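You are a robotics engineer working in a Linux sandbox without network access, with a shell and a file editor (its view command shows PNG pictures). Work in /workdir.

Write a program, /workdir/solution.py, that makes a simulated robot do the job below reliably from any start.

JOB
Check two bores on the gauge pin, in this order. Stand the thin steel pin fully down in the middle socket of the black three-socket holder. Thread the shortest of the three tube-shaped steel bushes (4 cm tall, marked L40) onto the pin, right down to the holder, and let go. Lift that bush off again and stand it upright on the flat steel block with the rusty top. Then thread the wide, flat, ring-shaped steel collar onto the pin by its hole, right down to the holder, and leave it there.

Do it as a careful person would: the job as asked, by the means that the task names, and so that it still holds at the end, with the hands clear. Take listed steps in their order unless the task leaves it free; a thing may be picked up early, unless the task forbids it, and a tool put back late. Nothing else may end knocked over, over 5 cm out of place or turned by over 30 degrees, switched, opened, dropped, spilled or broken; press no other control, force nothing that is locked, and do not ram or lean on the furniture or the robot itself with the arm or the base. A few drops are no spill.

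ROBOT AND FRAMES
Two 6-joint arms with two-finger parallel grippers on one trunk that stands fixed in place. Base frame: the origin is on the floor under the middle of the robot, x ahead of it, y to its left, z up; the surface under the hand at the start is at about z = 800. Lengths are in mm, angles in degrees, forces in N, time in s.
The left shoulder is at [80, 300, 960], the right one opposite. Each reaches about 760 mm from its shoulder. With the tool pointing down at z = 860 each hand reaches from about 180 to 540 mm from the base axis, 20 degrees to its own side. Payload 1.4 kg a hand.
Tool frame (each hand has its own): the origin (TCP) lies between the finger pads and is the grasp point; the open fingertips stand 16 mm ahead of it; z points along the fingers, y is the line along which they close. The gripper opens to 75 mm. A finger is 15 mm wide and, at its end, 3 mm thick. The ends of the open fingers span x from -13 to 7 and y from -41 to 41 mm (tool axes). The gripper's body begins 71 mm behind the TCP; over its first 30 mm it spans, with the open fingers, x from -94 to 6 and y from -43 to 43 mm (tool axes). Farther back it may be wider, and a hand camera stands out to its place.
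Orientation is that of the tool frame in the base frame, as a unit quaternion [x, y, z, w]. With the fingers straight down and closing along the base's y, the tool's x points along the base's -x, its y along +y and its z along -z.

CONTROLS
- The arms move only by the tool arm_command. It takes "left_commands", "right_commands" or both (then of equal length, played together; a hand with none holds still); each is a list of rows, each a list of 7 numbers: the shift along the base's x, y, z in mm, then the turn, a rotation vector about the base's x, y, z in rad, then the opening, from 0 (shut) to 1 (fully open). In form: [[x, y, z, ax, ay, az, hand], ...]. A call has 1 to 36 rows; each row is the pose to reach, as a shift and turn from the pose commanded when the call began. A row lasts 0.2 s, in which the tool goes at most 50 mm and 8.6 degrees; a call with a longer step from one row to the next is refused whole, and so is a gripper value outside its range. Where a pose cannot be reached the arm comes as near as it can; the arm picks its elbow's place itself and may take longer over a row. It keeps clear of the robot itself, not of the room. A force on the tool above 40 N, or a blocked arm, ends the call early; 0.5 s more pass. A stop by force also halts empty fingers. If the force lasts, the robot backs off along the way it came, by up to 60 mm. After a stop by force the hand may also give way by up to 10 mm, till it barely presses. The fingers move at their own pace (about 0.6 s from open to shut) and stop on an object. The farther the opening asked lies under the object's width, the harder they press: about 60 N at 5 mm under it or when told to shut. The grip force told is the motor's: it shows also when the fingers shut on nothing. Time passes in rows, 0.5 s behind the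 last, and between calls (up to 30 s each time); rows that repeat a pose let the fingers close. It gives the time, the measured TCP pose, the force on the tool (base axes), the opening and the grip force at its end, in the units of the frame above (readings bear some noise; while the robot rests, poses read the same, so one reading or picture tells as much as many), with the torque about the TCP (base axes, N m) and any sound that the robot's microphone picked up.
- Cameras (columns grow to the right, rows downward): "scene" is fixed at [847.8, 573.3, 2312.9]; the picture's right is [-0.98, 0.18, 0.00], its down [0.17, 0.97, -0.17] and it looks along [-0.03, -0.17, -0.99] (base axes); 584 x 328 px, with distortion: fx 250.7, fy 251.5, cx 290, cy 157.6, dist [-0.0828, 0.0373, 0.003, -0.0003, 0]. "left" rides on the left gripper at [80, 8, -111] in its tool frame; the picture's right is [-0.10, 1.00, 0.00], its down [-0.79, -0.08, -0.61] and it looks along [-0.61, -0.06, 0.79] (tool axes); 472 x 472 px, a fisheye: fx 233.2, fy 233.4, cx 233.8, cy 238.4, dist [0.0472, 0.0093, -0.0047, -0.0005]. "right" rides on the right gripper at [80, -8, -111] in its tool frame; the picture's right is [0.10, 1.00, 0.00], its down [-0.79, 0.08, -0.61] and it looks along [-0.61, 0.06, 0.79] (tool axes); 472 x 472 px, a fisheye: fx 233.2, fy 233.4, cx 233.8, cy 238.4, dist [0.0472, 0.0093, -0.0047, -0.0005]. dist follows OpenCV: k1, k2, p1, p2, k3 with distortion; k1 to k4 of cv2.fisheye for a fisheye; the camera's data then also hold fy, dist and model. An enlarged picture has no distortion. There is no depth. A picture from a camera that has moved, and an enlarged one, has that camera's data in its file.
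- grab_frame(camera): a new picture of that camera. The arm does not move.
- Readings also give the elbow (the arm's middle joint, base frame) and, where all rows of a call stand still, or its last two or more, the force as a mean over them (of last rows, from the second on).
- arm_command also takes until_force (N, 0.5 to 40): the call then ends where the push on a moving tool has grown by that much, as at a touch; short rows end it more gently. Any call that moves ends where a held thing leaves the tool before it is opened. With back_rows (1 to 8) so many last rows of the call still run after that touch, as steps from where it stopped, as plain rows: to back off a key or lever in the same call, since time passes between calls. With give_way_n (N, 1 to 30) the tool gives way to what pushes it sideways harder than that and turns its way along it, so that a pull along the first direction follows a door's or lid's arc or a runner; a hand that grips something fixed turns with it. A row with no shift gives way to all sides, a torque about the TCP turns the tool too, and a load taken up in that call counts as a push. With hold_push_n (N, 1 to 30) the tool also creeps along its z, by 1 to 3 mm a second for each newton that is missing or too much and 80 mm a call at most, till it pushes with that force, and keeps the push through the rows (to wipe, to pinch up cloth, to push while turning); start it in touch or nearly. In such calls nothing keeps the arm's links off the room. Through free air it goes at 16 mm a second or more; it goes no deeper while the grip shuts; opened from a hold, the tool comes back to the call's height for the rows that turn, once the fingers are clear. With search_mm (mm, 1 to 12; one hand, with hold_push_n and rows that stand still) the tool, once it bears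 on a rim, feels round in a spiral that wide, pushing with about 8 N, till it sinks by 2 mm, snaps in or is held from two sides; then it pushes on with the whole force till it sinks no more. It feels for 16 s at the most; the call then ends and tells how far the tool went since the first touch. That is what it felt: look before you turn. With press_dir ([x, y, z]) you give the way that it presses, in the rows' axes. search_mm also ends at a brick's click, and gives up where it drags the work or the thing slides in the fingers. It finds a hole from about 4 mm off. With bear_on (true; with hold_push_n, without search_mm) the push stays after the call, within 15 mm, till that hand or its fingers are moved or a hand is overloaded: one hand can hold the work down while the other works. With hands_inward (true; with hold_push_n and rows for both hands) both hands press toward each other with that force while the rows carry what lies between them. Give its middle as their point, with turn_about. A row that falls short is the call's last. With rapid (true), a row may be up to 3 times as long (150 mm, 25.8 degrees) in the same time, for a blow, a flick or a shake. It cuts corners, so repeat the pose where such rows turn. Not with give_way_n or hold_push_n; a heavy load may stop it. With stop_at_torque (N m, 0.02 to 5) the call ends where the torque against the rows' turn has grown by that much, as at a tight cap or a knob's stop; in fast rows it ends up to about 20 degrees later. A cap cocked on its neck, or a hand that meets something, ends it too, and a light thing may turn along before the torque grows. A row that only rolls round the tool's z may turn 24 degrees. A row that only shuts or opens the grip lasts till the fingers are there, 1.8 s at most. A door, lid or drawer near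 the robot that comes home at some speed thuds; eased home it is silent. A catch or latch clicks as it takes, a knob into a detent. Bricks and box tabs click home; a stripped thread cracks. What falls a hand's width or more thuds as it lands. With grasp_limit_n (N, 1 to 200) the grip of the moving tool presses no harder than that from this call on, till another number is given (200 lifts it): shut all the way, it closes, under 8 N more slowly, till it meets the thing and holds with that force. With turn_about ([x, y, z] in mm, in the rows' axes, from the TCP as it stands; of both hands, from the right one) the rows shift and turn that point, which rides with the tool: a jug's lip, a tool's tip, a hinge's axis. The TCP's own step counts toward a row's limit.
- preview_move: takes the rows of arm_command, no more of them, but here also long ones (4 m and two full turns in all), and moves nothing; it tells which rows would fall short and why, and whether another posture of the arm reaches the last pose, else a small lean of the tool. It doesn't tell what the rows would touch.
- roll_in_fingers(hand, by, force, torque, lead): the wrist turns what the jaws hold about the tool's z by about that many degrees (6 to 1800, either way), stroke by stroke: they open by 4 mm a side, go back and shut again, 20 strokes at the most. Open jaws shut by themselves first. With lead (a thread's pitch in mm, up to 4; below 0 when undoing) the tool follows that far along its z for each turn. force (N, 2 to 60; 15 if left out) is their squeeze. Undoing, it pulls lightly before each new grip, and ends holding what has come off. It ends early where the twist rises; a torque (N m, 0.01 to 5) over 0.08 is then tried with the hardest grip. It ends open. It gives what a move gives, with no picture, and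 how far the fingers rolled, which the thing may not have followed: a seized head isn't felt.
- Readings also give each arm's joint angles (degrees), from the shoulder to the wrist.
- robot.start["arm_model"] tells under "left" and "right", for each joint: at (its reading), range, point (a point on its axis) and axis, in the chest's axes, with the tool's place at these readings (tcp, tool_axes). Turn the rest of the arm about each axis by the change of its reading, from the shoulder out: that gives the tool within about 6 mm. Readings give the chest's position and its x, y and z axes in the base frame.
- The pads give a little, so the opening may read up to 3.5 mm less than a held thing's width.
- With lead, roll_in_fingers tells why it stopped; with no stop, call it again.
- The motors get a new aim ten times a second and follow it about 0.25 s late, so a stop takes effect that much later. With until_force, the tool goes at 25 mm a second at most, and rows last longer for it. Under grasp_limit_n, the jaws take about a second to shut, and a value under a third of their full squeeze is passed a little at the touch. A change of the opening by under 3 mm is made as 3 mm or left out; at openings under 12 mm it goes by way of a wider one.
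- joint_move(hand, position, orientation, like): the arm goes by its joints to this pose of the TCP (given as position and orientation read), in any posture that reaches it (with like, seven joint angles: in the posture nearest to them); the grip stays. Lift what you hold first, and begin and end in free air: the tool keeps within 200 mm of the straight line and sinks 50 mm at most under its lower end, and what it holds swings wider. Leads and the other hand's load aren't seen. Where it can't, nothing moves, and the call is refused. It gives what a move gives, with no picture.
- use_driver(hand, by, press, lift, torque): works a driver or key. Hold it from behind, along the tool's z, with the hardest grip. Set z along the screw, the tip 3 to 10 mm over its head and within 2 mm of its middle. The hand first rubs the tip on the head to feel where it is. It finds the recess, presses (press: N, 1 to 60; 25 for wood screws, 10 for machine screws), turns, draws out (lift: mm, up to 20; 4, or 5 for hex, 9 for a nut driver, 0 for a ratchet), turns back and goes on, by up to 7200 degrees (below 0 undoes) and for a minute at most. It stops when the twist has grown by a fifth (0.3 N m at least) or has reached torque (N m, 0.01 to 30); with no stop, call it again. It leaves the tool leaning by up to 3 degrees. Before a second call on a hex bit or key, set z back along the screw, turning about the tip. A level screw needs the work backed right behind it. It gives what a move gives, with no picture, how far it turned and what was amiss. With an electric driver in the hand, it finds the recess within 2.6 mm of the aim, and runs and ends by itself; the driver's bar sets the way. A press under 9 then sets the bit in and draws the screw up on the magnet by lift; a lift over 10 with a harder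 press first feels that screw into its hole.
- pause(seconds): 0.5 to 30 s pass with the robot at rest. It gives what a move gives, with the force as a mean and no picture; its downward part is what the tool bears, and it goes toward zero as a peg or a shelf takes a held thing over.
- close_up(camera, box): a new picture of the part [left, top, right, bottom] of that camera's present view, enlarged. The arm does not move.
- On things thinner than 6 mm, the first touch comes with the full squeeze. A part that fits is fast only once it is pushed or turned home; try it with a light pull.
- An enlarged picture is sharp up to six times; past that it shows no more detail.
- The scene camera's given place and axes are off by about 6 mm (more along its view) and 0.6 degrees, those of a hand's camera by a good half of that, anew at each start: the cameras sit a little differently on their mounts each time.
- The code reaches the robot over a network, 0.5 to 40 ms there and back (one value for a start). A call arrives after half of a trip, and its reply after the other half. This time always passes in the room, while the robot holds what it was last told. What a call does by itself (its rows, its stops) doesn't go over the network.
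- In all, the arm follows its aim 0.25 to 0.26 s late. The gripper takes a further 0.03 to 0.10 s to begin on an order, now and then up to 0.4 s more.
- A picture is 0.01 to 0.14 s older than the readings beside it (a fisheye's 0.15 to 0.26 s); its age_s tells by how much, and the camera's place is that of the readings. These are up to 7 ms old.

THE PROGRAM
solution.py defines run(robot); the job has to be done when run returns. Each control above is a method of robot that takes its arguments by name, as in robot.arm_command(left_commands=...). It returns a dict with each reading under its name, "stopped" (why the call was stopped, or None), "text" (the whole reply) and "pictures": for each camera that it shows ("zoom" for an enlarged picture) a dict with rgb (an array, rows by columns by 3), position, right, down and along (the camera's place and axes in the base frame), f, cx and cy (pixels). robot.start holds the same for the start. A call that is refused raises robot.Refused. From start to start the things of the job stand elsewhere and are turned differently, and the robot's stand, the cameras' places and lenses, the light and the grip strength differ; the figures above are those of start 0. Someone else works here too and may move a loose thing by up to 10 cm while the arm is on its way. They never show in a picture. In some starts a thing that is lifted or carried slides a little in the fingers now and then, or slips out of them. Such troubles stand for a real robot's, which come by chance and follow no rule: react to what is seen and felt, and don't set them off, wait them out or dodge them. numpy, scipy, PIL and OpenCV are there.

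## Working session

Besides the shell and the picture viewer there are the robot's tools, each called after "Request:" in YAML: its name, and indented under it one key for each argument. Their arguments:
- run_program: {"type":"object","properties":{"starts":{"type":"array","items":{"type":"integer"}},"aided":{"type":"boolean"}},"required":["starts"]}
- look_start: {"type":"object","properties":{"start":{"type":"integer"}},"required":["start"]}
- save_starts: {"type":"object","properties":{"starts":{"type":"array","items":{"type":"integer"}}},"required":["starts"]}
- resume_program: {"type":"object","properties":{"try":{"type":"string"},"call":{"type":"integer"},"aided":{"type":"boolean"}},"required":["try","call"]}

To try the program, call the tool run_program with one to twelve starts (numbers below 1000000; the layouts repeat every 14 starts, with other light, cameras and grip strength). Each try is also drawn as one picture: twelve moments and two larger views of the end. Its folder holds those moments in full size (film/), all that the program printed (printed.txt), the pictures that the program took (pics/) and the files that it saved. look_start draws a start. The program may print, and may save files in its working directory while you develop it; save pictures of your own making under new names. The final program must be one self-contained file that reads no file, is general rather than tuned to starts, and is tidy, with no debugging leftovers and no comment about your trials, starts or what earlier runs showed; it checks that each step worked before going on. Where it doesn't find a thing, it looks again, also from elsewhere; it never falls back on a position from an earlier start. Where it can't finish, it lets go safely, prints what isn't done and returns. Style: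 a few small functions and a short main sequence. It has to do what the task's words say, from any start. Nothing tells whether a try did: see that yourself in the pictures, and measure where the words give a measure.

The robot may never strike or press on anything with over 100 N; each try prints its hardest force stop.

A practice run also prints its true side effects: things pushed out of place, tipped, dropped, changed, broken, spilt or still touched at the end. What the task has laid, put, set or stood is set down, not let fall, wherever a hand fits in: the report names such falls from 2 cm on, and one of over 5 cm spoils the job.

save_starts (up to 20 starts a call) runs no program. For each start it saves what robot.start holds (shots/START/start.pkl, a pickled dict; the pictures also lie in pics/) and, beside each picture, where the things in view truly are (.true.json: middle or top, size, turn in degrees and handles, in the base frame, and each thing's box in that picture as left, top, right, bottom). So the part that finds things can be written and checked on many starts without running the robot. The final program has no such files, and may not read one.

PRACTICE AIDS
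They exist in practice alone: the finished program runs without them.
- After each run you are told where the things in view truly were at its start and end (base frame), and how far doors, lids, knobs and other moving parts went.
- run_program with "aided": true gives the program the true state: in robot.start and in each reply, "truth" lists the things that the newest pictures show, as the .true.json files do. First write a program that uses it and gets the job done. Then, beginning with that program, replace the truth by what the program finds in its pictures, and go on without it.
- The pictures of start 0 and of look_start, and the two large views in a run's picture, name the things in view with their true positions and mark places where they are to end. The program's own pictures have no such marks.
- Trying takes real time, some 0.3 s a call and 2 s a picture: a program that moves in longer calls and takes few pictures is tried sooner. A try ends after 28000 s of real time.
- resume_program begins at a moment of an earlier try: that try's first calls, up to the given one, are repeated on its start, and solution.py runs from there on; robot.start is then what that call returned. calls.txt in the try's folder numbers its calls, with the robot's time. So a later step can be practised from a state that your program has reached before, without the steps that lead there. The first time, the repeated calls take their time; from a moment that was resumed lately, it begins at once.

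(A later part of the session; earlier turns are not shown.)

Request:
run_program:
  starts: [32,33,39]

```text
start 32: the program ran to its end; ended at 130 s after 145 calls; force stops 0; side effects: pin is still touched; picture: runs/015_start32/film.png
truly, at the start (base frame, mm): gauge pin middle [390.0, 141.0, 830.0], turned 141.0 degrees; middle pin socket top [358.0, 20.0, 806.0], turned -90.0 degrees; steel bush middle [410.0, -190.0, 820.0], turned 115.0 degrees; front middle pallet nest top [1473.0, 865.0, 820.0], turned -90.0 degrees; flat steel block middle [540.0, 28.0, 817.0], turned 112.0 degrees; steel collar middle [362.0, -95.0, 811.0], turned 103.0 degrees; steel bush middle [543.0, -285.0, 830.0], turned -84.0 degrees; flanged stub middle [543.0, 190.0, 822.0], turned -90.0 degrees; steel bush middle [578.0, -205.0, 825.0], turned -92.0 degrees; field meter middle [578.0, -415.0, 821.0], turned -90.0 degrees; wire brush middle [668.0, -300.0, 820.0], turned -88.0 degrees; pin holder middle [358.0, 20.0, 815.0], turned -90.0 degrees; grease tin middle [668.0, -105.0, 817.0], turned -90.0 degrees; tare key middle [631.0, 8.0, 850.0], slid to -0.0 (shut 0.0, open 2.0); demagnetiser switch middle [789.0, -344.0, 836.0], turned to -22.0 degrees (shut -22.0, open 22.0); height gauge middle [590.0, -670.0, 1047.0], turned -90.0 degrees
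truly, at the end (base frame, mm): gauge pin middle [340.0, 38.0, 876.0], turned 124.0 degrees; middle pin socket top [340.0, 38.0, 806.0], turned -90.0 degrees; steel bush middle [410.0, -190.0, 820.0], turned 115.0 degrees; front middle pallet nest top [1473.0, 865.0, 820.0], turned -90.0 degrees; flat steel block middle [540.0, 28.0, 817.0], turned 112.0 degrees; steel collar middle [362.0, -95.0, 811.0], turned 103.0 degrees; pin holder middle [340.0, 38.0, 815.0], turned -90.0 degrees; flanged stub middle [543.0, 190.0, 822.0], turned -90.0 degrees; tare key middle [631.0, 8.0, 850.0], slid to -0.0 (shut 0.0, open 2.0); field meter on key middle [527.0, -453.0, 841.0], slid to -0.0 (shut 0.0, open 2.0); steel bush middle [578.0, -205.0, 825.0], turned -92.0 degrees; steel bush middle [543.0, -285.0, 830.0], turned -84.0 degrees; grease tin middle [668.0, -105.0, 817.0], turned -90.0 degrees; field meter middle [578.0, -415.0, 821.0], turned -90.0 degrees; parts scale middle [761.0, 80.0, 834.0], turned -90.0 degrees; gauge on button middle [531.0, -688.0, 1093.0], slid to -0.0 (shut 0.0, open 4.0)
truly, parts that move: tare key slides from 0 (shut) to 2 (open) mm: -0 at the start, -0 to -0 on the way, -0 at the end; demagnetiser switch turns from -22 (shut) to 22 (open) degrees: -22 at the start, -22 to -22 on the way, -22 at the end; gauge probe slides from 0 (shut) to 105 (open) mm: 0 at the start, 0 to 0 on the way, 0 at the end; field meter on key slides from 0 (shut) to 2 (open) mm: -0 at the start, -0 to -0 on the way, -0 at the end; gauge on button slides from 0 (shut) to 4 (open) mm: -0 at the start, -0 to -0 on the way, -0 at the end
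338.233736038208 {'n': 145, 'clock': 128.7, 'arm_command': 219.97633934020996, 'close_up': 78.57739806175232}

start 33: the program ran to its end; ended at 124 s after 141 calls; force stops 0; side effects: pin is still touched; picture: runs/015_start33/film.png
truly, at the start (base frame, mm): gauge pin middle [471.0, 229.0, 830.0], turned 108.0 degrees; middle pin socket top [380.0, 46.0, 806.0], turned -90.0 degrees; steel bush middle [456.0, -27.0, 820.0], turned 50.0 degrees; front middle pallet nest top [1423.0, 815.0, 820.0], turned -90.0 degrees; flat steel block middle [483.0, 77.0, 817.0], turned -44.0 degrees; steel collar middle [404.0, -105.0, 811.0], turned 5.0 degrees; steel bush middle [565.0, -259.0, 830.0], turned -84.0 degrees; flanged stub middle [565.0, 216.0, 822.0], turned -90.0 degrees; field meter middle [600.0, -389.0, 821.0], turned -90.0 degrees; steel bush middle [600.0, -179.0, 825.0], turned -92.0 degrees; pin holder middle [380.0, 46.0, 815.0], turned -90.0 degrees; wire brush middle [690.0, -274.0, 820.0], turned -88.0 degrees; demagnetiser switch middle [739.0, -394.0, 836.0], turned to -22.0 degrees (shut -22.0, open 22.0); tare key middle [653.0, 34.0, 850.0], slid to -0.0 (shut 0.0, open 2.0); grease tin middle [690.0, -79.0, 817.0], turned -90.0 degrees; parts scale middle [783.0, 106.0, 834.0], turned -90.0 degrees
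truly, at the end (base frame, mm): gauge pin middle [364.0, 61.0, 874.0], turned 80.0 degrees; middle pin socket top [364.0, 61.0, 806.0], turned -93.0 degrees; steel bush middle [456.0, -27.0, 820.0], turned 50.0 degrees; front middle pallet nest top [1423.0, 815.0, 820.0], turned -90.0 degrees; flat steel block middle [483.0, 77.0, 817.0], turned -44.0 degrees; steel collar middle [404.0, -105.0, 811.0], turned 5.0 degrees; pin holder middle [364.0, 61.0, 815.0], turned -93.0 degrees; flanged stub middle [565.0, 216.0, 822.0], turned -90.0 degrees; tare key middle [653.0, 34.0, 850.0], slid to -0.0 (shut 0.0, open 2.0); steel bush middle [600.0, -179.0, 825.0], turned -92.0 degrees; grease tin middle [690.0, -79.0, 817.0], turned -90.0 degrees; steel bush middle [565.0, -259.0, 830.0], turned -84.0 degrees; field meter middle [600.0, -389.0, 821.0], turned -90.0 degrees; gauge zero button middle [481.0, -702.0, 1093.0], slid to -0.0 (shut 0.0, open 4.0); parts scale middle [783.0, 106.0, 834.0], turned -90.0 degrees; gauge probe middle [515.0, -720.0, 1055.0], slid to 0.0 (shut 0.0, open 105.0)
truly, parts that move: demagnetiser switch turns from -22 (shut) to 22 (open) degrees: -22 at the start, -22 to -22 on the way, -22 at the end; tare key slides from 0 (shut) to 2 (open) mm: -0 at the start, -0 to -0 on the way, -0 at the end; gauge probe slides from 0 (shut) to 105 (open) mm: 0 at the start, 0 to 0 on the way, 0 at the end; field meter on key slides from 0 (shut) to 2 (open) mm: -0 at the start, -0 to -0 on the way, -0 at the end; gauge zero button slides from 0 (shut) to 4 (open) mm: -0 at the start, -0 to -0 on the way, -0 at the end
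335.6177353858948 {'n': 141, 'clock': 122.6, 'arm_command': 225.05389857292175, 'close_up': 73.18029856681824}

start 39: the program crashed; ended at 37 s after 26 calls; force stops 0; side effects: none; picture: runs/015_start39/film.png
truly, at the start (base frame, mm): gauge pin middle [448.0, 149.0, 830.0], turned -108.0 degrees; middle pin socket top [430.0, -34.0, 806.0], turned -90.0 degrees; steel bush middle [489.0, -189.0, 820.0], turned -4.0 degrees; front middle pallet nest top [1473.0, 865.0, 820.0], turned -90.0 degrees; flat steel block middle [543.0, -38.0, 817.0], turned 44.0 degrees; steel collar middle [376.0, -192.0, 811.0], turned -73.0 degrees; steel bush middle [615.0, -339.0, 830.0], turned -84.0 degrees; steel bush middle [650.0, -259.0, 825.0], turned -92.0 degrees; pin holder middle [430.0, -34.0, 815.0], turned -90.0 degrees; flanged stub middle [615.0, 136.0, 822.0], turned -90.0 degrees; field meter middle [650.0, -469.0, 821.0], turned -90.0 degrees; wire brush middle [740.0, -354.0, 820.0], turned -88.0 degrees; grease tin middle [740.0, -159.0, 817.0], turned -90.0 degrees; demagnetiser switch middle [789.0, -344.0, 836.0], turned to -22.0 degrees (shut -22.0, open 22.0); tare key middle [703.0, -46.0, 850.0], slid to -0.0 (shut 0.0, open 2.0); height gauge middle [590.0, -670.0, 1047.0], turned -90.0 degrees
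truly, at the end (base frame, mm): gauge pin middle [438.0, 155.0, 830.0], turned -101.0 degrees; middle pin socket top [430.0, -34.0, 806.0], turned -90.0 degrees; steel bush middle [489.0, -189.0, 820.0], turned -4.0 degrees; front middle pallet nest top [1473.0, 865.0, 820.0], turned -90.0 degrees; flat steel block middle [543.0, -38.0, 817.0], turned 44.0 degrees; steel collar middle [376.0, -192.0, 811.0], turned -73.0 degrees; pin holder middle [430.0, -34.0, 815.0], turned -90.0 degrees; flanged stub middle [615.0, 136.0, 822.0], turned -90.0 degrees; tare key middle [703.0, -46.0, 850.0], slid to -0.0 (shut 0.0, open 2.0); steel bush middle [615.0, -339.0, 830.0], turned -84.0 degrees; parts scale middle [833.0, 26.0, 834.0], turned -90.0 degrees; grease tin middle [740.0, -159.0, 817.0], turned -90.0 degrees; gauge probe middle [565.0, -670.0, 1055.0], slid to 0.0 (shut 0.0, open 105.0)
truly, parts that move: demagnetiser switch turns from -22 (shut) to 22 (open) degrees: -22 at the start, -22 to -22 on the way, -22 at the end; tare key slides from 0 (shut) to 2 (open) mm: -0 at the start, -0 to -0 on the way, -0 at the end; gauge probe slides from 0 (shut) to 105 (open) mm: 0 at the start, 0 to 0 on the way, 0 at the end; field meter on key slides from 0 (shut) to 2 (open) mm: -0 at the start, -0 to -0 on the way, -0 at the end
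85.79153633117676 {'n': 26, 'clock': 37.4, 'arm_command': 50.30964517593384, 'close_up': 14.737736701965332}
Traceback (most recent call last):
  File "solution.py", line 38, in run
    arm.travel(b.best_pose(arm,PIN,seat,arm.grip)[1]); b.spot(arm,HOLDER)
    ~~~~~~~~~~^^^^^^^^^^^^^^^^^^^^^^^^^^^^^^^^^^^^^^^
  File "job", line 452, in travel
  File "job", line 427, in follow
Trouble: the left arm was stopped: stopped in row 4 (left hand): the held thing left the tool; the commanded pose is now the measured one
```

```bash
cd /workdir; grep -h '>>\|spot' runs/015_start*/notes.txt | grep -v regrip
```

```text
[12 24s] spot holder 0.90 d[-9.3  9.2 -1.3] r[ 0.9  1.2 -3.4]
[14 27s] spot pin 0.66 d[-1.   8.1  0.7] r[0.3 0.6 3.1]
[27 38s] spot holder 0.84 d[ 0.2 -3.4  1.6] r[ 0.2 -0.1  0. ]
[31 42s] >> hover [-1.38 -0.09  3.9 ] [ 9.98 -0.14] [-0.49  0.09 -0.5 ]
[36 45s] >> hover [-6.56 -0.09  1.4 ] [10.79 -0.23] [ 3.89  0.09 -3.3 ]
[38 46s] >> hover [-4.21 -0.16  4.87] [10.26 -0.27] [-1.56 -0.09 -2.5 ]
[40 48s] >> feel [ 0.84 -0.12  3.54] [ 9.09 -0.19] [ 6.35 -0.62 -1.  ]
[42 50s] >> feel [-0.39 -0.13 -0.64] [ 9.25 -0.24] [ 3.48  0.53 -1.8 ]
[44 52s] >> straight [-0.07 -0.28 -3.08] [ 0.34 -0.05] [ 5.94 -0.18 -0.8 ]
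[46 53s] >> straight [-0.06 -0.3  -5.21] [ 0.   -0.05] [4.81 0.13 0.4 ]
[48 54s] >> straight [-0.04 -0.37 -7.87] [-0.17 -0.01] [ 3.97  0.3  -1.4 ]
[50 56s] >> straight [-0.02 -0.35 -8.79] [-0.23 -0.03] [ 3.17 -0.59  0.6 ]
[50 56s] >>RESULT 0 10 3 1 4 3 depth 8.79
[52 58s] spot holder 0.82 d[-2.6  1.1  0.6] r[-0.1  0.1 -0.1]
[58 63s] >> hover [-2.06  1.31  7.33] [10.03 -0.98] [-0.07 -0.07  2.3 ]
[63 66s] >> hover [-2.74 -1.42  3.47] [10.01 -0.06] [ 2.68 -0.61 -1.4 ]
[65 68s] >> feel [-4.52 -1.31  3.82] [10.35 -0.07] [ 0.14 -0.29  2.  ]
[67 69s] >> feel [-4.66 -1.25  0.63] [10.35 -0.08] [0.3 0.7 2.1]
[69 71s] >> feel [-4.91 -0.71  0.49] [10.73  0.1 ] [-1.94 -1.45 -0.9 ]
[71 72s] >> feel [-4.95 -0.39  0.41] [11.26  0.3 ] [-3.85 -1.49  1.1 ]
[73 74s] >> feel [-3.18  0.08  0.07] [11.67  0.43] [-4.18 -0.56  0.6 ]
[75 75s] >> feel [-0.49  0.08 -2.33] [11.39  0.48] [-3.97 -0.78 -0.2 ]
[77 78s] >> straight [-0.18  0.34 -6.85] [-0.48  0.63] [ 8.28  0.49 -2.6 ]
[79 79s] >> straight [-0.26  0.36 -7.71] [-0.67  0.55] [ 0.73  1.4  -0.4 ]
[81 80s] >> straight [ -0.19   0.33 -14.12] [-0.29 -0.01] [ 2.85  1.36 -1.1 ]
[81 80s] >>RESULT 180 10 3 1 4 3 depth 14.12
[83 83s] spot holder 0.81 d[-1.4  1.2  0.9] r[-0.  -0.1 -0.1]
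[88 87s] >> hover [-1.71 -0.76  4.31] [9.85 0.2 ] [ 0.93  0.33 -0.8 ]
[90 89s] >> feel [1.24 0.52 3.4 ] [ 9.27 -0.14] [ 1.62 -0.25  0.7 ]
[92 90s] >> feel [1.04 0.51 1.  ] [ 9.25 -0.16] [ 2.33 -0.4   2.8 ]
[94 91s] >> feel [1.04 0.5  0.97] [ 9.23 -0.18] [-2.47  0.12  2.7 ]
[96 92s] >> feel [1.05 0.5  0.95] [ 9.18 -0.18] [ 5.01 -0.6   5.3 ]
[98 94s] >> feel [1.06 0.5  0.95] [ 9.17 -0.18] [7.73 1.18 6.9 ]
[100 95s] >> feel [1.08 0.49 0.94] [ 9.03 -0.18] [ 2.82 -0.48  5.7 ]
[102 96s] >> feel [1.1  0.48 0.92] [ 8.92 -0.17] [ 4.88 -0.03  8.2 ]
[104 97s] >> feel [1.13 0.53 0.89] [ 8.88 -0.18] [ 0.21 -0.22  8.3 ]
[106 98s] >> feel [1.14 0.49 0.91] [ 8.89 -0.2 ] [ 4.86 -1.16 10.  ]
[108 99s] >> feel [1.19 0.52 0.88] [ 8.85 -0.18] [ 5.66  0.17 10.6 ]
[110 101s] >> straight [ 1.26  0.48 -0.28] [ 0.21 -0.22] [ 1.32 -1.09 11.2 ]
[112 102s] >> straight [ 1.35  0.48 -0.34] [-0.44 -0.23] [ 0.84 -0.44 11.9 ]
[112 102s] >>RESULT 0 10 3 1 4 3 depth 0.34
[114 105s] spot holder 0.78 d[0.3 0.1 2.3] r[-0.4 -0.  -0.1]
[118 108s] >> hover [-0.59 -0.42  5.74] [ 9.63 -0.64] [-3.52  0.78 -1.2 ]
[120 109s] >> hover [-3.68 -1.52  5.8 ] [10.31 -0.34] [-3.84 -0.76 -0.7 ]
[122 111s] >> hover [-2.95  0.46  4.84] [10.25 -0.37] [-4.19 -0.69 -1.7 ]
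[124 112s] >> feel [-3.66  1.12  3.43] [10.51 -0.41] [-3.19 -0.43  1.6 ]
[126 114s] >> feel [-5.06  1.12  1.8 ] [10.96 -0.41] [-1.26  0.45  0.6 ]
[128 115s] >> feel [-5.95  1.12  0.61] [11.18 -0.4 ] [-0.91  0.66  1.9 ]
[130 116s] >> feel [-6.02  1.04  0.64] [11.51 -0.38] [-6.59 -0.35  1.9 ]
[132 118s] >> feel [-6.03  0.91  0.66] [12.19 -0.37] [-4.32 -0.26  1.8 ]
[134 119s] >> feel [-2.31  0.2  -0.11] [12.26 -0.28] [-4.64  1.09  0.4 ]
[136 121s] >> feel [-0.43  0.2  -2.25] [11.81 -0.18] [-3.81  0.65 -0.2 ]
[138 123s] >> straight [-0.11  0.11 -6.31] [-0.07  0.05] [ 1.99  0.24 -2.2 ]
[140 124s] >> straight [-0.06  0.13 -6.8 ] [-0.43  0.04] [ 3.6  -0.15  0.7 ]
[142 126s] >> straight [ -0.04   0.19 -10.01] [-0.32  0.05] [-0.76  0.65  0.2 ]
[142 126s] >>RESULT 180 10 3 1 4 3 depth 10.01
[144 129s] spot holder 0.83 d[-0.5  2.3  0.6] r[ 0.  -0.1  0.1]
[12 24s] spot holder 0.92 d[-5.8 13.9 -1.4] r[ 0.7  1.5 -1.9]
[14 27s] spot pin 0.78 d[ 4.4  4.9 -0.8] r[-0.2  1.1  3.2]
[27 38s] spot holder 0.85 d[-7.7  0.1 -1. ] r[ 0.7  0.7 -0.2]
[31 42s] >> hover [-3.01  0.39  2.7 ] [10.86 -0.61] [-4.72  0.38 -0.9 ]
[33 43s] >> feel [-1.65  0.39  2.34] [10.58 -0.61] [4.24 1.3  0.8 ]
[35 44s] >> feel [-1.26  0.19  0.07] [10.49 -0.59] [-0.23  0.59  0.9 ]
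[37 45s] >> feel [-1.33 -0.12 -0.43] [10.8  -0.53] [-6.4   0.68 -1.2 ]
[39 47s] >> feel [-0.51 -0.17 -2.28] [11.33 -0.52] [-4.44  0.36 -0.6 ]
[41 49s] >> straight [ -0.21  -0.24 -13.5 ] [ 1.47 -0.53] [10.45  0.06 -1.5 ]
[41 49s] >>RESULT 0 10 3 1 4 3 depth 13.50
[43 52s] spot holder 0.82 d[-2.2  0.6  0.6] r[-0.1  0.3 -0.4]
[47 55s] >> hover [-1.32  1.3   7.32] [ 9.95 -0.68] [-4.1  -0.55 -1.8 ]
[52 58s] >> hover [-4.13 -0.83  5.19] [10.49 -0.27] [ 3.2   0.07 -1.  ]
[54 60s] >> feel [-4.52 -1.19  2.87] [10.62 -0.16] [ 0.37  0.18 -0.1 ]
[56 61s] >> feel [-5.1  -1.17  0.92] [10.77 -0.16] [-1.63  0.08  1.9 ]
[58 62s] >> feel [-5.15 -1.12  0.9 ] [10.81 -0.13] [-1.24 -0.38  3.2 ]
[60 63s] >> feel [-5.36 -1.    0.88] [10.94 -0.13] [-0.42  0.04  3.4 ]
[62 64s] >> feel [-5.57 -0.61  0.78] [11.32 -0.11] [-0.6  -0.37  5.3 ]
[64 65s] >> feel [-5.83 -0.13  0.67] [11.74 -0.09] [-0.68 -0.44  5.  ]
[66 66s] >> feel [-6.07  0.15  0.58] [12.29 -0.11] [-2.84 -0.81  3.8 ]
[68 68s] >> feel [-6.15  0.26  0.61] [12.98 -0.11] [-2.33  0.14  5.6 ]
[70 69s] >> feel [-6.14  0.31  0.66] [13.53 -0.12] [-3.93 -0.28  4.1 ]
[72 70s] >> feel [-6.02  0.31  0.69] [14.2 -0.1] [-4.3   0.32  3.7 ]
[74 73s] >> straight [  1.14  -0.37 -15.38] [-1.51  1.43] [ 7.32 -0.66 -1.  ]
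[74 73s] >>RESULT 180 10 3 1 4 3 depth 15.38
[76 76s] spot holder 0.87 d[-2.   3.8  1.3] r[ 0.5 -1.9 -0.4]
[81 80s] >> hover [-2.18  0.46  4.78] [9.76 0.03] [-6.14 -0.06 -3.1 ]
[83 81s] >> feel [1.06 0.5  3.02] [9.23 0.03] [-0.74  0.31  1.7 ]
[85 82s] >> feel [1.81 0.45 1.55] [ 9.15 -0.  ] [2.85 0.56 3.3 ]
[87 84s] >> feel [1.79 0.46 1.51] [ 9.15 -0.03] [3.85 0.57 4.6 ]
[89 85s] >> feel [1.79 0.46 1.52] [ 9.12 -0.05] [ 6.26 -0.1   6.  ]
[91 86s] >> feel [1.82 0.46 1.51] [ 9.08 -0.06] [ 7.84 -0.02  7.5 ]
[93 87s] >> feel [1.82 0.45 1.47] [ 9.   -0.08] [ 6.19 -0.66  8.7 ]
[95 88s] >> feel [1.83 0.46 1.41] [ 8.53 -0.11] [-1.4   1.32  7.5 ]
[97 90s] >> feel [1.85 0.48 1.38] [ 8.53 -0.13] [ 1.95 -0.4   8.9 ]
[99 91s] >> feel [1.87 0.48 1.39] [ 8.42 -0.16] [4.22 0.09 9.6 ]
[101 92s] >> feel [1.91 0.47 1.37] [ 8.32 -0.18] [ 3.9   0.35 10.8 ]
[103 94s] >> straight [1.97 0.41 0.27] [ 0.47 -0.43] [ 3.4   0.34 13.4 ]
[105 95s] >> straight [2.03 0.39 0.27] [ 0.05 -0.53] [ 1.48 -1.26 13.6 ]
[105 95s] >>RESULT 0 10 3 1 4 3 depth -0.27
[107 98s] spot holder 0.80 d[-0.8  0.1  1.3] r[ 0.   0.2 -0.1]
[113 102s] >> hover [-0.57  1.73  5.26] [ 9.91 -0.97] [-1.69  0.72 -1.  ]
[118 106s] >> hover [-5.56 -1.49  6.4 ] [10.2  0.1] [ 5.77 -1.11 -3.2 ]
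[122 108s] >> hover [-3.55 -0.33  4.43] [ 9.87 -0.01] [-4.91 -1.   -0.2 ]
[124 110s] >> feel [-3.22  0.85  2.06] [ 9.95 -0.09] [-0.07 -0.56  0.6 ]
[126 111s] >> feel [-3.06  0.89  0.36] [10.05 -0.09] [ 1.17 -0.87  1.1 ]
[128 112s] >> feel [-3.16  0.82  0.28] [10.44 -0.06] [-3.21 -0.58  2.9 ]
[130 114s] >> feel [-3.14  0.39 -0.02] [11.1   0.02] [-4.79 -0.66  1.6 ]
[132 115s] >> feel [-0.55  0.24 -2.76] [10.65  0.07] [-3.81  0.85 -0.2 ]
[134 117s] >> straight [-0.3   0.31 -6.89] [ 0.11 -0.38] [ 5.62 -0.09 -1.2 ]
[136 119s] >> straight [-0.02  0.29 -7.59] [-0.04 -0.39] [ 2.51 -0.47  0.  ]
[138 120s] >> straight [ -0.12   0.05 -11.47] [-0.62 -0.19] [-0.98 -0.37 -0.1 ]
[138 120s] >>RESULT 180 10 3 1 4 3 depth 11.47
[140 123s] spot holder 0.87 d[-0.2  0.6  1. ] r[ 0.   0.1 -0. ]
[14 26s] spot holder 0.89 d[ 5.  -2.3  2. ] r[-2.8  0.6 -1.6]
[16 29s] spot pin 0.81 d[5.1 7.5 0.8] r[ 0.4 -2.1 -1.4]
```

```bash
cd /workdir; ls; wc -l src/*.py dev.py solution.py; cat src/a_vision.py
```

```text
__pycache__
dev.py
ed.py
lib.py
pics
runs
shots
solution.py
src
start0
tmp
vis.py
  328 src/a_vision.py
  146 src/b_arm.py
  189 src/c_job.py
   41 dev.py
   40 solution.py
  744 total
"""Check two bores on the gauge pin.

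Things are found by fitting their outlines to camera pictures. The arms are
soft and misread their pose, so every grasp and every placing is steered by
the hand's own camera, relative to the thing itself.
Poses are 4x4 matrices, lengths mm; a thing's origin is the middle of its foot.
"""
import cv2
import numpy as np
from scipy.spatial.transform import Rotation

TABLE = 800.0
SAFE = TABLE + 95  # clears all that stands on the table
FOUND = 0.4  # share of an outline that must lie on edges
UP = np.array([0.0, 0.0, 1.0])
SPOTS = np.array([[x, y, TABLE] for x in range(280, 730, 15) for y in range(-405, 410, 15)])
inv, norm = np.linalg.inv, np.linalg.norm


class Trouble(Exception):
    """A step did not go as planned."""


# ---------------------------------------------------------------- geometry

def turn(vector):
    return Rotation.from_rotvec(vector).as_matrix()


def turn_between(start, end):
    return Rotation.from_matrix(end[:3, :3] @ start[:3, :3].T).as_rotvec()


def pose(position, rotation=np.eye(3)):
    result = np.eye(4)
    result[:3, :3], result[:3, 3] = rotation, position
    return result


def moved(start, shift, vector=(0, 0, 0)):
    return pose(start[:3, 3] + shift, turn(vector) @ start[:3, :3])


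def swung(start, point, vector):
    """A pose turned about a point."""
    return pose(point + turn(vector) @ (start[:3, 3] - point), turn(vector) @ start[:3, :3])


def carry(frame, points):
    return np.asarray(points) @ frame[:3, :3].T + frame[:3, 3]


def upright(x, y, yaw=0.0, z=TABLE):
    return pose([x, y, z], turn(UP * yaw))


def yaw_of(frame):
    return np.arctan2(frame[1, 0], frame[0, 0])


def apart(a, b):
    return norm(a[:2, 3] - b[:2, 3])


# ------------------------------------------------------------------ shapes
# edges(eye) lists the outline seen from eye: a point and a direction per mm.
# tone is the colour about the top against the table's, with its tolerance
# (logarithms of brightness, red over green, green over blue).

DARK = ((-1.0, 0.02, 0.0), (0.6, 0.08, 0.1))
RUSTY = ((-0.2, 0.2, 0.06), (0.6, 0.14, 0.1))
STEEL = ((-0.6, 0.03, 0.02), (1.5, 0.1, 0.1))
BRIGHT = ((-0.1, 0.0, 0.0), (0.7, 0.08, 0.1))


def arc(radius, z, first=0.0, last=2 * np.pi, x=0.0):
    count = int((last - first) * radius) + 1
    angle = first + (last - first) * (np.arange(count) + 0.5) / count
    c, s, o = np.cos(angle), np.sin(angle), np.zeros(count)
    return np.c_[x + radius * c, radius * s, o + z, -s, c, o]


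def line(start, end):
    span = np.subtract(end, start)
    count = int(norm(span)) + 1
    return np.c_[start + np.outer((np.arange(count) + 0.5) / count, span),
                 np.tile(span / norm(span), (count, 1))]


class Tube:
    """A chamfered cylinder, solid if its bore is 0."""
    grain, yaws, chamfer = 1.5, [0.0], 0.8

    def __init__(self, name, tone, radius, bore, height):
        self.name, self.tone = name, tone
        self.radius, self.bore, self.height = radius, bore, height

    def edges(self, eye):
        r, h, c = self.radius, self.height, self.chamfer
        half = np.arccos(min(1, r / norm(eye[:2])))
        sides = np.arctan2(eye[1], eye[0]) + np.array([-half, half])
        parts = [arc(r, z, *sides) for z in (c, h - c)]
        parts += [line([x, y, 1], [x, y, h - 1])
                  for x, y in zip(r * np.cos(sides), r * np.sin(sides))]
        if not 0 < eye[2] < h:
            parts += [arc(rim, h * (eye[2] > 0)) for rim in (r - c, self.bore) if rim]
        return np.vstack(parts)

    def distance(self, points):
        return np.maximum(norm(points[..., :2], axis=-1) - self.radius,
                          points[..., 2] - self.height)


class Box:
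    """A cuboid with round holes (x, radius) in its top."""
    grain, yaws, bevel = 2.0, np.radians(np.arange(0, 180, 6)), 0.3

    def __init__(self, name, tone, length, width, height, holes=()):
        self.name, self.tone, self.height, self.holes = name, tone, height, holes
        self.half = np.array([length, width]) / 2
        self.radius = norm(self.half)

    def edges(self, eye):
        (a, b), h = self.half - self.bevel, self.height - self.bevel
        corners = [(a, b), (-a, b), (-a, -b), (a, -b), (a, b)]
        facing = [eye[1] > b, eye[0] < -a, eye[1] < -b, eye[0] > a]
        parts = [arc(radius, self.height, x=x) for x, radius in self.holes]
        for i, (p, q) in enumerate(zip(corners, corners[1:])):
            parts.append(line([*p, h], [*q, h]))
            if facing[i]:
                parts.append(line([*p, 0], [*q, 0]))
            if facing[i] or facing[i - 1]:
                parts.append(line([*p, 0], [*p, h]))
        return np.vstack(parts)

    def distance(self, points):
        return np.maximum((abs(points[..., :2]) - self.half).max(-1),
                          points[..., 2] - self.height)


class Fingers:
    """The open fingers' outline as the hand's camera sees it, in tool axes."""
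    grain = 0.7
    knots = np.array([[6.5, 49.4, -23], [6.5, 44.45, -9.3], [6.5, 40.1, 16],
                      [6.5, 37.5, 16], [-6.5, 37.5, 16], [-30.4, 37.5, -17]])

    def edges(self, eye):
        return np.vstack([line(p, q)
                          for knots in (self.knots, self.knots * [1, -1, 1])
                          for p, q in zip(knots, knots[1:])])


HOLDER = Box("holder", DARK, 130, 44, 30, [(-40, 8.12), (0, 8.62), (40, 9.12)])
BLOCK = Box("block", RUSTY, 100, 60, 35)
PIN = Tube("pin", BRIGHT, 8.44, 0, 60)
COLLAR = Tube("collar", STEEL, 30, 18.8, 22)
BUSHES = [Tube(f"bush L{height}", STEEL, 20, 13.3, height) for height in (40, 50, 60)]
BUSH = BUSHES[0]
STUB = Tube("stub's flange", STEEL, 37, 0, 12)
GRIP_HEIGHT = {PIN: 52, BUSH: 28, COLLAR: 21}


# ------------------------------------------------------------------ vision

def camera_pose(picture):
    axes = np.array([picture["right"], picture["down"], picture["along"]]).T
    return pose(picture["position"], Rotation.from_matrix(axes).as_matrix())


class View:
    """An undistorted picture, with the pose of the camera that took it."""

    def __init__(self, picture, camera):
        self.camera, self.eye, self.f = camera, camera[:3, 3], picture["f"]
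        self.centre = np.array([picture["cx"], picture["cy"]])
        self.rgb = picture["rgb"].astype(np.float32)
        self.smooth = cv2.GaussianBlur(self.rgb, (0, 0), 0.7)
        steps = norm(np.diff(cv2.blur(self.smooth, (1, 7)), axis=1), axis=2)
        self.noise = 1.5 * np.median(steps) + 0.3

    def project(self, points):
        local = carry(inv(self.camera), points)
        return self.centre + self.f * local[..., :2] / np.maximum(local[..., 2:], 1)

    def zoom_at(self, where):
        """Pixels per mm at a pose."""
        return self.f / max(carry(inv(self.camera), where[:3, 3])[2], 50)

    def outline(self, shape, where):
        """The outline's points, their pixels, and its normals in the picture."""
        edges = shape.edges(carry(inv(where), self.eye))
        points = carry(where, edges[:, :3])
        pixels = self.project(points)
        along = self.project(points + 0.1 * edges[:, 3:] @ where[:3, :3].T) - pixels
        length = norm(along, axis=1) + 1e-9
        spaced = np.diff(np.cumsum(length) // (0.1 * shape.grain * self.zoom_at(where)), prepend=-1) > 0
        return points[spaced], pixels[spaced], (along[:, ::-1] * [1, -1] / length[:, None])[spaced]

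    def crossings(self, pixels, normals, reach):
        """Offsets and strengths (0 to 1) of the sharp edges along each normal."""
        steps = np.arange(-reach - 4, reach + 4.1, 0.5)
        across = pixels[:, None] + steps[:, None] * normals[:, None]
        along = normals[:, None, ::-1] * [-1, 1]
        colour = np.mean([cv2.remap(self.smooth, np.float32(across + k * along), None,
                                    cv2.INTER_LINEAR, borderMode=cv2.BORDER_REPLICATE)
                          for k in range(-3, 4)], axis=0)
        fine = norm(colour[:, 10:-6] - colour[:, 6:-10], axis=2) / 2
        wide = norm(colour[:, 16:] - colour[:, :-16], axis=2) / 8
        a, b, c = fine[:, :-2], fine[:, 1:-1], fine[:, 2:]
        offsets = steps[9:-9] + np.clip((a - c) / np.minimum(a - 2 * b + c, -1e-6), -1, 1) / 4
        inside = ((pixels > 3) & (pixels < np.subtract(self.rgb.shape[1::-1], 4))).all(1)
        sharp = np.maximum(b - wide[:, 1:-1], 0) * (b >= a) * (b > c) * inside[:, None]
        return offsets, sharp ** 2 / (sharp ** 2 + self.noise ** 2)

    def fit(self, shape, guess, slack):
        """Pull a pose onto the edges; slack is its doubt (mm, degrees).

        Returns the share of the outline that lies on edges, and the pose.
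        """
        prior = np.diag(np.repeat([slack[0], np.radians(slack[1])], 3) ** -2.0)
        where = guess
        for width in (1, 0.7, 0.5, 0.35, 0.25, 0.2):
            width = max(0.7, width * self.zoom_at(guess))
            points, pixels, normals = self.outline(shape, where)
            offsets, strength = self.crossings(pixels, normals, np.ceil(3 * width + 1))
            motions = [*np.eye(3), *(np.cross(e, points - where[:3, 3]) for e in np.eye(3))]
            slopes = np.array([((self.project(points + 1e-4 * m) - pixels) * normals).sum(1)
                               for m in motions]).T / 1e-4
            gone = np.r_[where[:3, 3] - guess[:3, 3], turn_between(guess, where)]
            step = np.zeros(6)
            for _ in range(6):
                match = strength * np.exp(-0.5 * ((offsets - (slopes @ step)[:, None]) / width) ** 2)
                weight = match ** 2 / ((match ** 2).sum(1, keepdims=True) + 0.1) / (2 * width) ** 2
                step = np.linalg.solve(slopes.T * weight.sum(1) @ slopes + prior,
                                       slopes.T @ (weight * offsets).sum(1) - prior @ gone)
            where = moved(where, step[:3], step[3:])
        return match.max(1).mean(), where

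    def directions(self, scale):
        """A scaled-down map of sharp edges, as cosine and sine of twice their angle."""
        small = cv2.resize(self.rgb, None, fx=scale, fy=scale, interpolation=cv2.INTER_AREA)
        (gx, gy), wide = ([cv2.Sobel(cv2.GaussianBlur(small, (0, 0), blur), -1, *axis) / 8
                           for axis in ((1, 0), (0, 1))] for blur in (0.8, 2.5))
        power = (gx * gx + gy * gy).sum(2) + 1e-6
        sharp = np.maximum(np.sqrt(power) - norm(np.dstack(wide), axis=2), 0) ** 2
        weight = sharp / (sharp + np.median(power) + 0.1) / power
        return np.dstack([(gx * gx - gy * gy).sum(2) * weight, 2 * (gx * gy).sum(2) * weight])

    def seek(self, shape, guesses, reach):
        """Slide each guess across the picture by up to reach mm; best matches first."""
        scale = min(1, 1 / shape.grain / np.median([self.zoom_at(g) for g in guesses]))
        field, border = self.directions(scale), 400
        size = field.shape[1::-1]
        field = np.pad(field, ((border, border), (border, border), (0, 0)))
        matches = []
        for guess in guesses:
            _, pixels, normals = self.outline(shape, guess)
            cells = np.round((pixels + 0.5) * scale - 0.5).astype(int)
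            room = int(reach * self.zoom_at(guess) * scale) + 1
            low, high = cells.min(0), cells.max(0) + 1
            if min(low) - room < -border or max(high - size) + room > border:
                continue
            stencil = np.zeros((*(high - low)[::-1], 2), np.float32)
            a, b = normals.T
            np.add.at(stencil, tuple((cells - low).T[::-1]), np.c_[a * a - b * b, 2 * a * b])
            (u0, v0), (u1, v1) = low + border - room, high + border + room
            scores = cv2.matchTemplate(field[v0:v1, u0:u1], stencil, cv2.TM_CCORR)
            _, score, _, spot = cv2.minMaxLoc(scores)
            shift = np.subtract(spot, room) / scale / self.zoom_at(guess)
            matches.append((score / len(cells), moved(guess, self.camera[:3, :2] @ shift)))
        return [where for _, where in sorted(matches, key=lambda m: -m[0])]

    def find(self, shape, guess, slack, reach, tries=120):
        """The best fit within reach mm of a guess, tried at many distances and tilts."""
        ray = (guess[:3, 3] - self.eye) / norm(guess[:3, 3] - self.eye)
        draws = np.random.default_rng(0).uniform(-1.5, 1.5, (tries, 4))
        guesses = [moved(guess, ray * d[0] * slack[0], d[1:] * np.radians(slack[1])) for d in draws]
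        starts = [guess] + self.seek(shape, guesses, reach)[:tries // 24]
        return max((self.fit(shape, start, slack) for start in starts), key=lambda fit: fit[0])

    def suits(self, shape, spots):
        """How well (0 to 1) the colours would suit a thing standing at each spot."""
        size = int(25 * self.zoom_at(pose(SPOTS.mean(0))))
        soft = np.log(cv2.blur(self.rgb, (size, size)) + 1)
        table, tops = (cv2.remap(soft, np.float32([self.project(points)]), None,
                                 cv2.INTER_LINEAR, borderValue=(np.nan,) * 3)[0]
                       for points in (SPOTS, spots + UP * shape.height))
        red, green, blue = (tops - np.nanmedian(table, axis=0)).T
        misfit = (np.c_[green, red - green, green - blue] - shape.tone[0]) / shape.tone[1]
        return np.nan_to_num(np.exp(-0.5 * (misfit ** 4).sum(1)))

    def scan(self, shape, slack):
        """Places on the table where a thing of this shape may stand, with their scores."""
        spots = SPOTS[self.suits(shape, SPOTS) > 0.5]
        cells = np.unique(np.round(spots[:, :2] / 50) * 50, axis=0)
        guesses = [upright(x, y, yaw) for x, y in cells for yaw in shape.yaws]
        fits = []
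        for guess in self.seek(shape, guesses, 35) if guesses else []:
            ray = guess[:3, 3] - self.eye
            guess = moved(guess, ray * (TABLE - guess[2, 3]) / ray[2])
            if len(fits) < 30 and sum(apart(guess, where) < 15 for _, where in fits) < 2:
                fits.append(self.fit(shape, guess, slack))
        return [(quality * self.suits(shape, where[None, :3, 3])[0], where) for quality, where in fits]


def scene_view(robot):
    """The whole work area from the fixed camera, stitched from enlarged pictures."""
    whole = robot.start["pictures"]["scene"]
    camera, frame = camera_pose(whole), np.array(whole["rgb"].shape[1::-1])
    pixels = View(whole, camera).project(np.vstack([SPOTS, SPOTS + 70 * UP]))
    size = frame * np.clip(whole["f"] / 1500, 1 / 6, 1)
    low = np.clip(pixels.min(0) - 3, 0, frame - size)
    high = np.clip(pixels.max(0) + 3 - size, low, frame - size)
    columns, rows = map(np.linspace, low, high, np.ceil((high - low) / (size - 4)).astype(int) + 1)
    tiles = [zoom(robot, "scene", (u, v), (u, v) + size) for u in columns for v in rows]
    f = tiles[0]["f"]
    shifts = [-np.array([tile["cx"], tile["cy"]]) * f / tile["f"] for tile in tiles]
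    corner = np.min(shifts, axis=0)
    rgb = np.zeros((*(np.ptp(shifts, axis=0) + frame).astype(int)[::-1], 3), np.uint8)
    for tile, shift in zip(tiles, shifts):
        cv2.warpAffine(tile["rgb"], np.c_[np.eye(2) * f / tile["f"], shift - corner],
                       rgb.shape[1::-1], rgb, borderMode=cv2.BORDER_TRANSPARENT)
    return View({"rgb": rgb, "f": f, "cx": -corner[0], "cy": -corner[1]}, camera)


def zoom(robot, camera, low, high):
    box = [round(float(edge)) for edge in (*low, *high)]
    return robot.close_up(camera=camera, box=box)["pictures"]["zoom"]
```

```bash
cd /workdir; cat src/b_arm.py
```

```text
# -------------------------------------------------------------------- arms

def tool_axes(yaw, pitch):
    """Fingers down, leaning outward by pitch, heading along yaw (degrees)."""
    return Rotation.from_euler("yz", [180 - pitch, yaw], degrees=True).as_matrix()


def hand_points(gap):
    """Points on the fingers (gap mm apart), the body and the camera, in tool axes."""
    y = gap / 2
    rims = [[(6.5, y + 22, -50), (6.5, y + 7, -9), (6.5, y + 3, 16), (-6.5, y + 3, 16),
             (-36, y + 12, -25), (-90, y + 22, -45), (-94, 0, -71)],
            [(6.5, y, 16), (-6.5, y, 16), (-36, y, -25), (-90, y, -45)],
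            [(60, 28, -95), (100, 28, -95), (100, 0, -95)],
            [(100, 28, -95), (100, 28, -130), (100, 0, -130)]]
    points = np.vstack([line(p, q)[::4, :3] for rim in rims for p, q in zip(rim, rim[1:])])
    return np.vstack([points, points * [1, -1, 1]])


class Chain:
    """An arm's kinematics, for many poses at once."""

    def __init__(self, start, side):
        model, chest = start["arm_model"][side], np.array(start["chest position"])
        self.free = np.ptp(model["range"], axis=1) > 0
        self.home, self.limits = (np.radians(model[key])[self.free] for key in ("at", "range"))
        self.points = np.array(model["point"])[self.free] + chest
        self.axes = np.array(model["axis"])[self.free]
        self.tool = pose(model["tcp"] + chest, np.transpose(model["tool_axes"]))

    def forward(self, joints):
        """Tool positions, rotations and Jacobians (a radian counts as 200 mm)."""
        rotation, shift = np.tile(np.eye(3), (len(joints), 1, 1)), np.zeros((len(joints), 3))
        axes, points = [], []
        for axis, point, angles in zip(self.axes, self.points, (joints - self.home).T):
            axes.append(rotation @ axis)
            points.append(rotation @ point + shift)
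            rotation = rotation @ turn(np.outer(angles, axis))
            shift = points[-1] - rotation @ point
        tip = rotation @ self.tool[:3, 3] + shift
        jacobian = np.dstack([np.c_[np.cross(a, tip - p), 200 * a] for a, p in zip(axes, points)])
        return tip, rotation @ self.tool[:3, :3], jacobian

    def strain(self, positions, rotations):
        """A cost per pose: near 0 if it is easy to reach, large if out of reach."""
        joints = np.tile(self.home, (len(positions), 1))
        for _ in range(25):
            tip, rotation, jacobian = self.forward(joints)
            twist = Rotation.from_matrix(rotations @ rotation.swapaxes(1, 2)).as_rotvec()
            miss, back = np.c_[positions - tip, 200 * twist], jacobian.swapaxes(1, 2)
            step = np.linalg.solve(back @ jacobian + 100 * np.eye(6), back @ miss[..., None])[..., 0]
            step /= np.maximum(1, abs(step).max(1, keepdims=True) / 0.4)
            joints = np.clip(joints + step, *self.limits.T)
        room = np.degrees(abs(joints[..., None] - self.limits).min(2))
        wanted = np.array([10, 10, 60, 10, 20, 10])
        return 2 * norm(miss, axis=1) + 8 * (np.maximum(0, 1 - room / wanted) ** 2).sum(1)


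class Arm:
    """An arm whose pose is its reading, corrected by what its camera last saw."""

    def __init__(self, robot, side):
        self.robot, self.side, self.reply = robot, side, robot.start
        self.sign = 1 if side == "left" else -1
        self.chain, self.lens = Chain(robot.start, side), robot.start["pictures"][side]
        self.offset, self.lean = np.zeros(3), np.eye(3)
        self.mount = inv(self.pose) @ camera_pose(self.lens)
        self.gap, self.held, self.grip = 75, None, None

    def read(self, name):
        return np.array(self.reply[f"{self.side}_{name}"])

    @property
    def pose(self):
        rotation = Rotation.from_quat(self.read("orientation")).as_matrix()
        return pose(self.read("position") + self.offset, self.lean @ rotation)

    def correct(self, seen, true):
        """Take in that what was seen at one pose truly is at another."""
        fix, before = true @ inv(seen), self.pose[:3, 3]
        self.offset = self.offset + carry(fix, before) - before
        self.lean = fix[:3, :3] @ self.lean

    def strain(self, goals):
        return self.chain.strain(goals[:, :3, 3] - self.offset, self.lean.T @ goals[:, :3, :3])

    def follow(self, *goals, step=40):
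        """Move along straight lines through the goals, by up to step mm a row."""
        start, rows = self.pose, [np.zeros(6)]
        for goal in goals:
            last, end = rows[-1], np.r_[goal[:3, 3] - start[:3, 3], turn_between(start, goal)]
            count = int(max(norm((end - last)[:3]) / step, norm((end - last)[3:]) / 0.12)) + 1
            rows += list(np.linspace(last, end, count + 1)[1:])
        commands = [[*map(float, row), self.gap / 75] for row in rows[1:]]
        self.reply = self.robot.arm_command(**{f"{self.side}_commands": commands})
        if self.reply["stopped"]:
            raise Trouble(f"the {self.side} arm was stopped: {self.reply['stopped']}")

    def reach(self, goal, step=10):
        """Move to a goal and make up for the lag of the soft joints."""
        for _ in range(4):
            self.follow(goal, step=step)
            if norm(goal[:3, 3] - self.pose[:3, 3]) < 1.2:
                break

    def settle(self, goal):
        """Come down on a goal always from the same side, so that friction repeats."""
        joints = np.radians(self.read("joint angles"))[self.chain.free]
        swing = self.chain.forward(joints[None])[2][0] @ np.radians([0.6, -1.6, -1.2, -1.2, 1, 1])
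        self.follow(moved(goal, swing[:3], swing[3:] / 200), goal, step=6)

    def jaws(self, gap):
        self.gap = gap
        self.follow(self.pose)

    def aloft(self, goal, grip=None):
        """The pose above a goal in which hand and load clear everything on the table."""
        points = hand_points(75) if grip is None else np.vstack([hand_points(75), grip[:3, 3]])
        return moved(goal, UP * max(0, SAFE - carry(goal, points)[:, 2].min()))

    def travel(self, goal):
        self.follow(self.aloft(self.pose, self.grip), self.aloft(goal, self.grip))

    def park(self):
        self.travel(pose([230, 400 * self.sign, 960], tool_axes(30 * self.sign, 0)))

    def view(self, points, margin):
        """An enlarged picture of the points and of margin mm around them."""
        camera = self.pose @ self.mount
        local = carry(inv(camera), points)
        aside = norm(local[:, :2], axis=1, keepdims=True) + 1e-6
        pixels = self.lens["f"] * np.arctan2(aside, local[:, 2:]) * local[:, :2] / aside
        pixels += [self.lens["cx"], self.lens["cy"]]
        half = np.ptp(pixels, axis=0).max() / 2 + self.lens["f"] * margin / norm(local, axis=1).mean()
        half = np.clip(half, 40, 130)
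        middle = np.clip((pixels.min(0) + pixels.max(0)) / 2, half + 10, len(self.lens["rgb"]) - half - 10)
        return View(zoom(self.robot, self.side, middle - half, middle + half), camera)

    def calibrate(self):
        """Find how the camera truly sits on the hand, from the fingers in its picture."""
        view = self.view(carry(self.pose, Fingers().edges(None)[:, :3]), 3)
        quality, fingers = view.find(Fingers(), self.pose, (5, 0.5), 8)
        if quality > FOUND:
            self.mount = inv(fingers) @ view.camera
```

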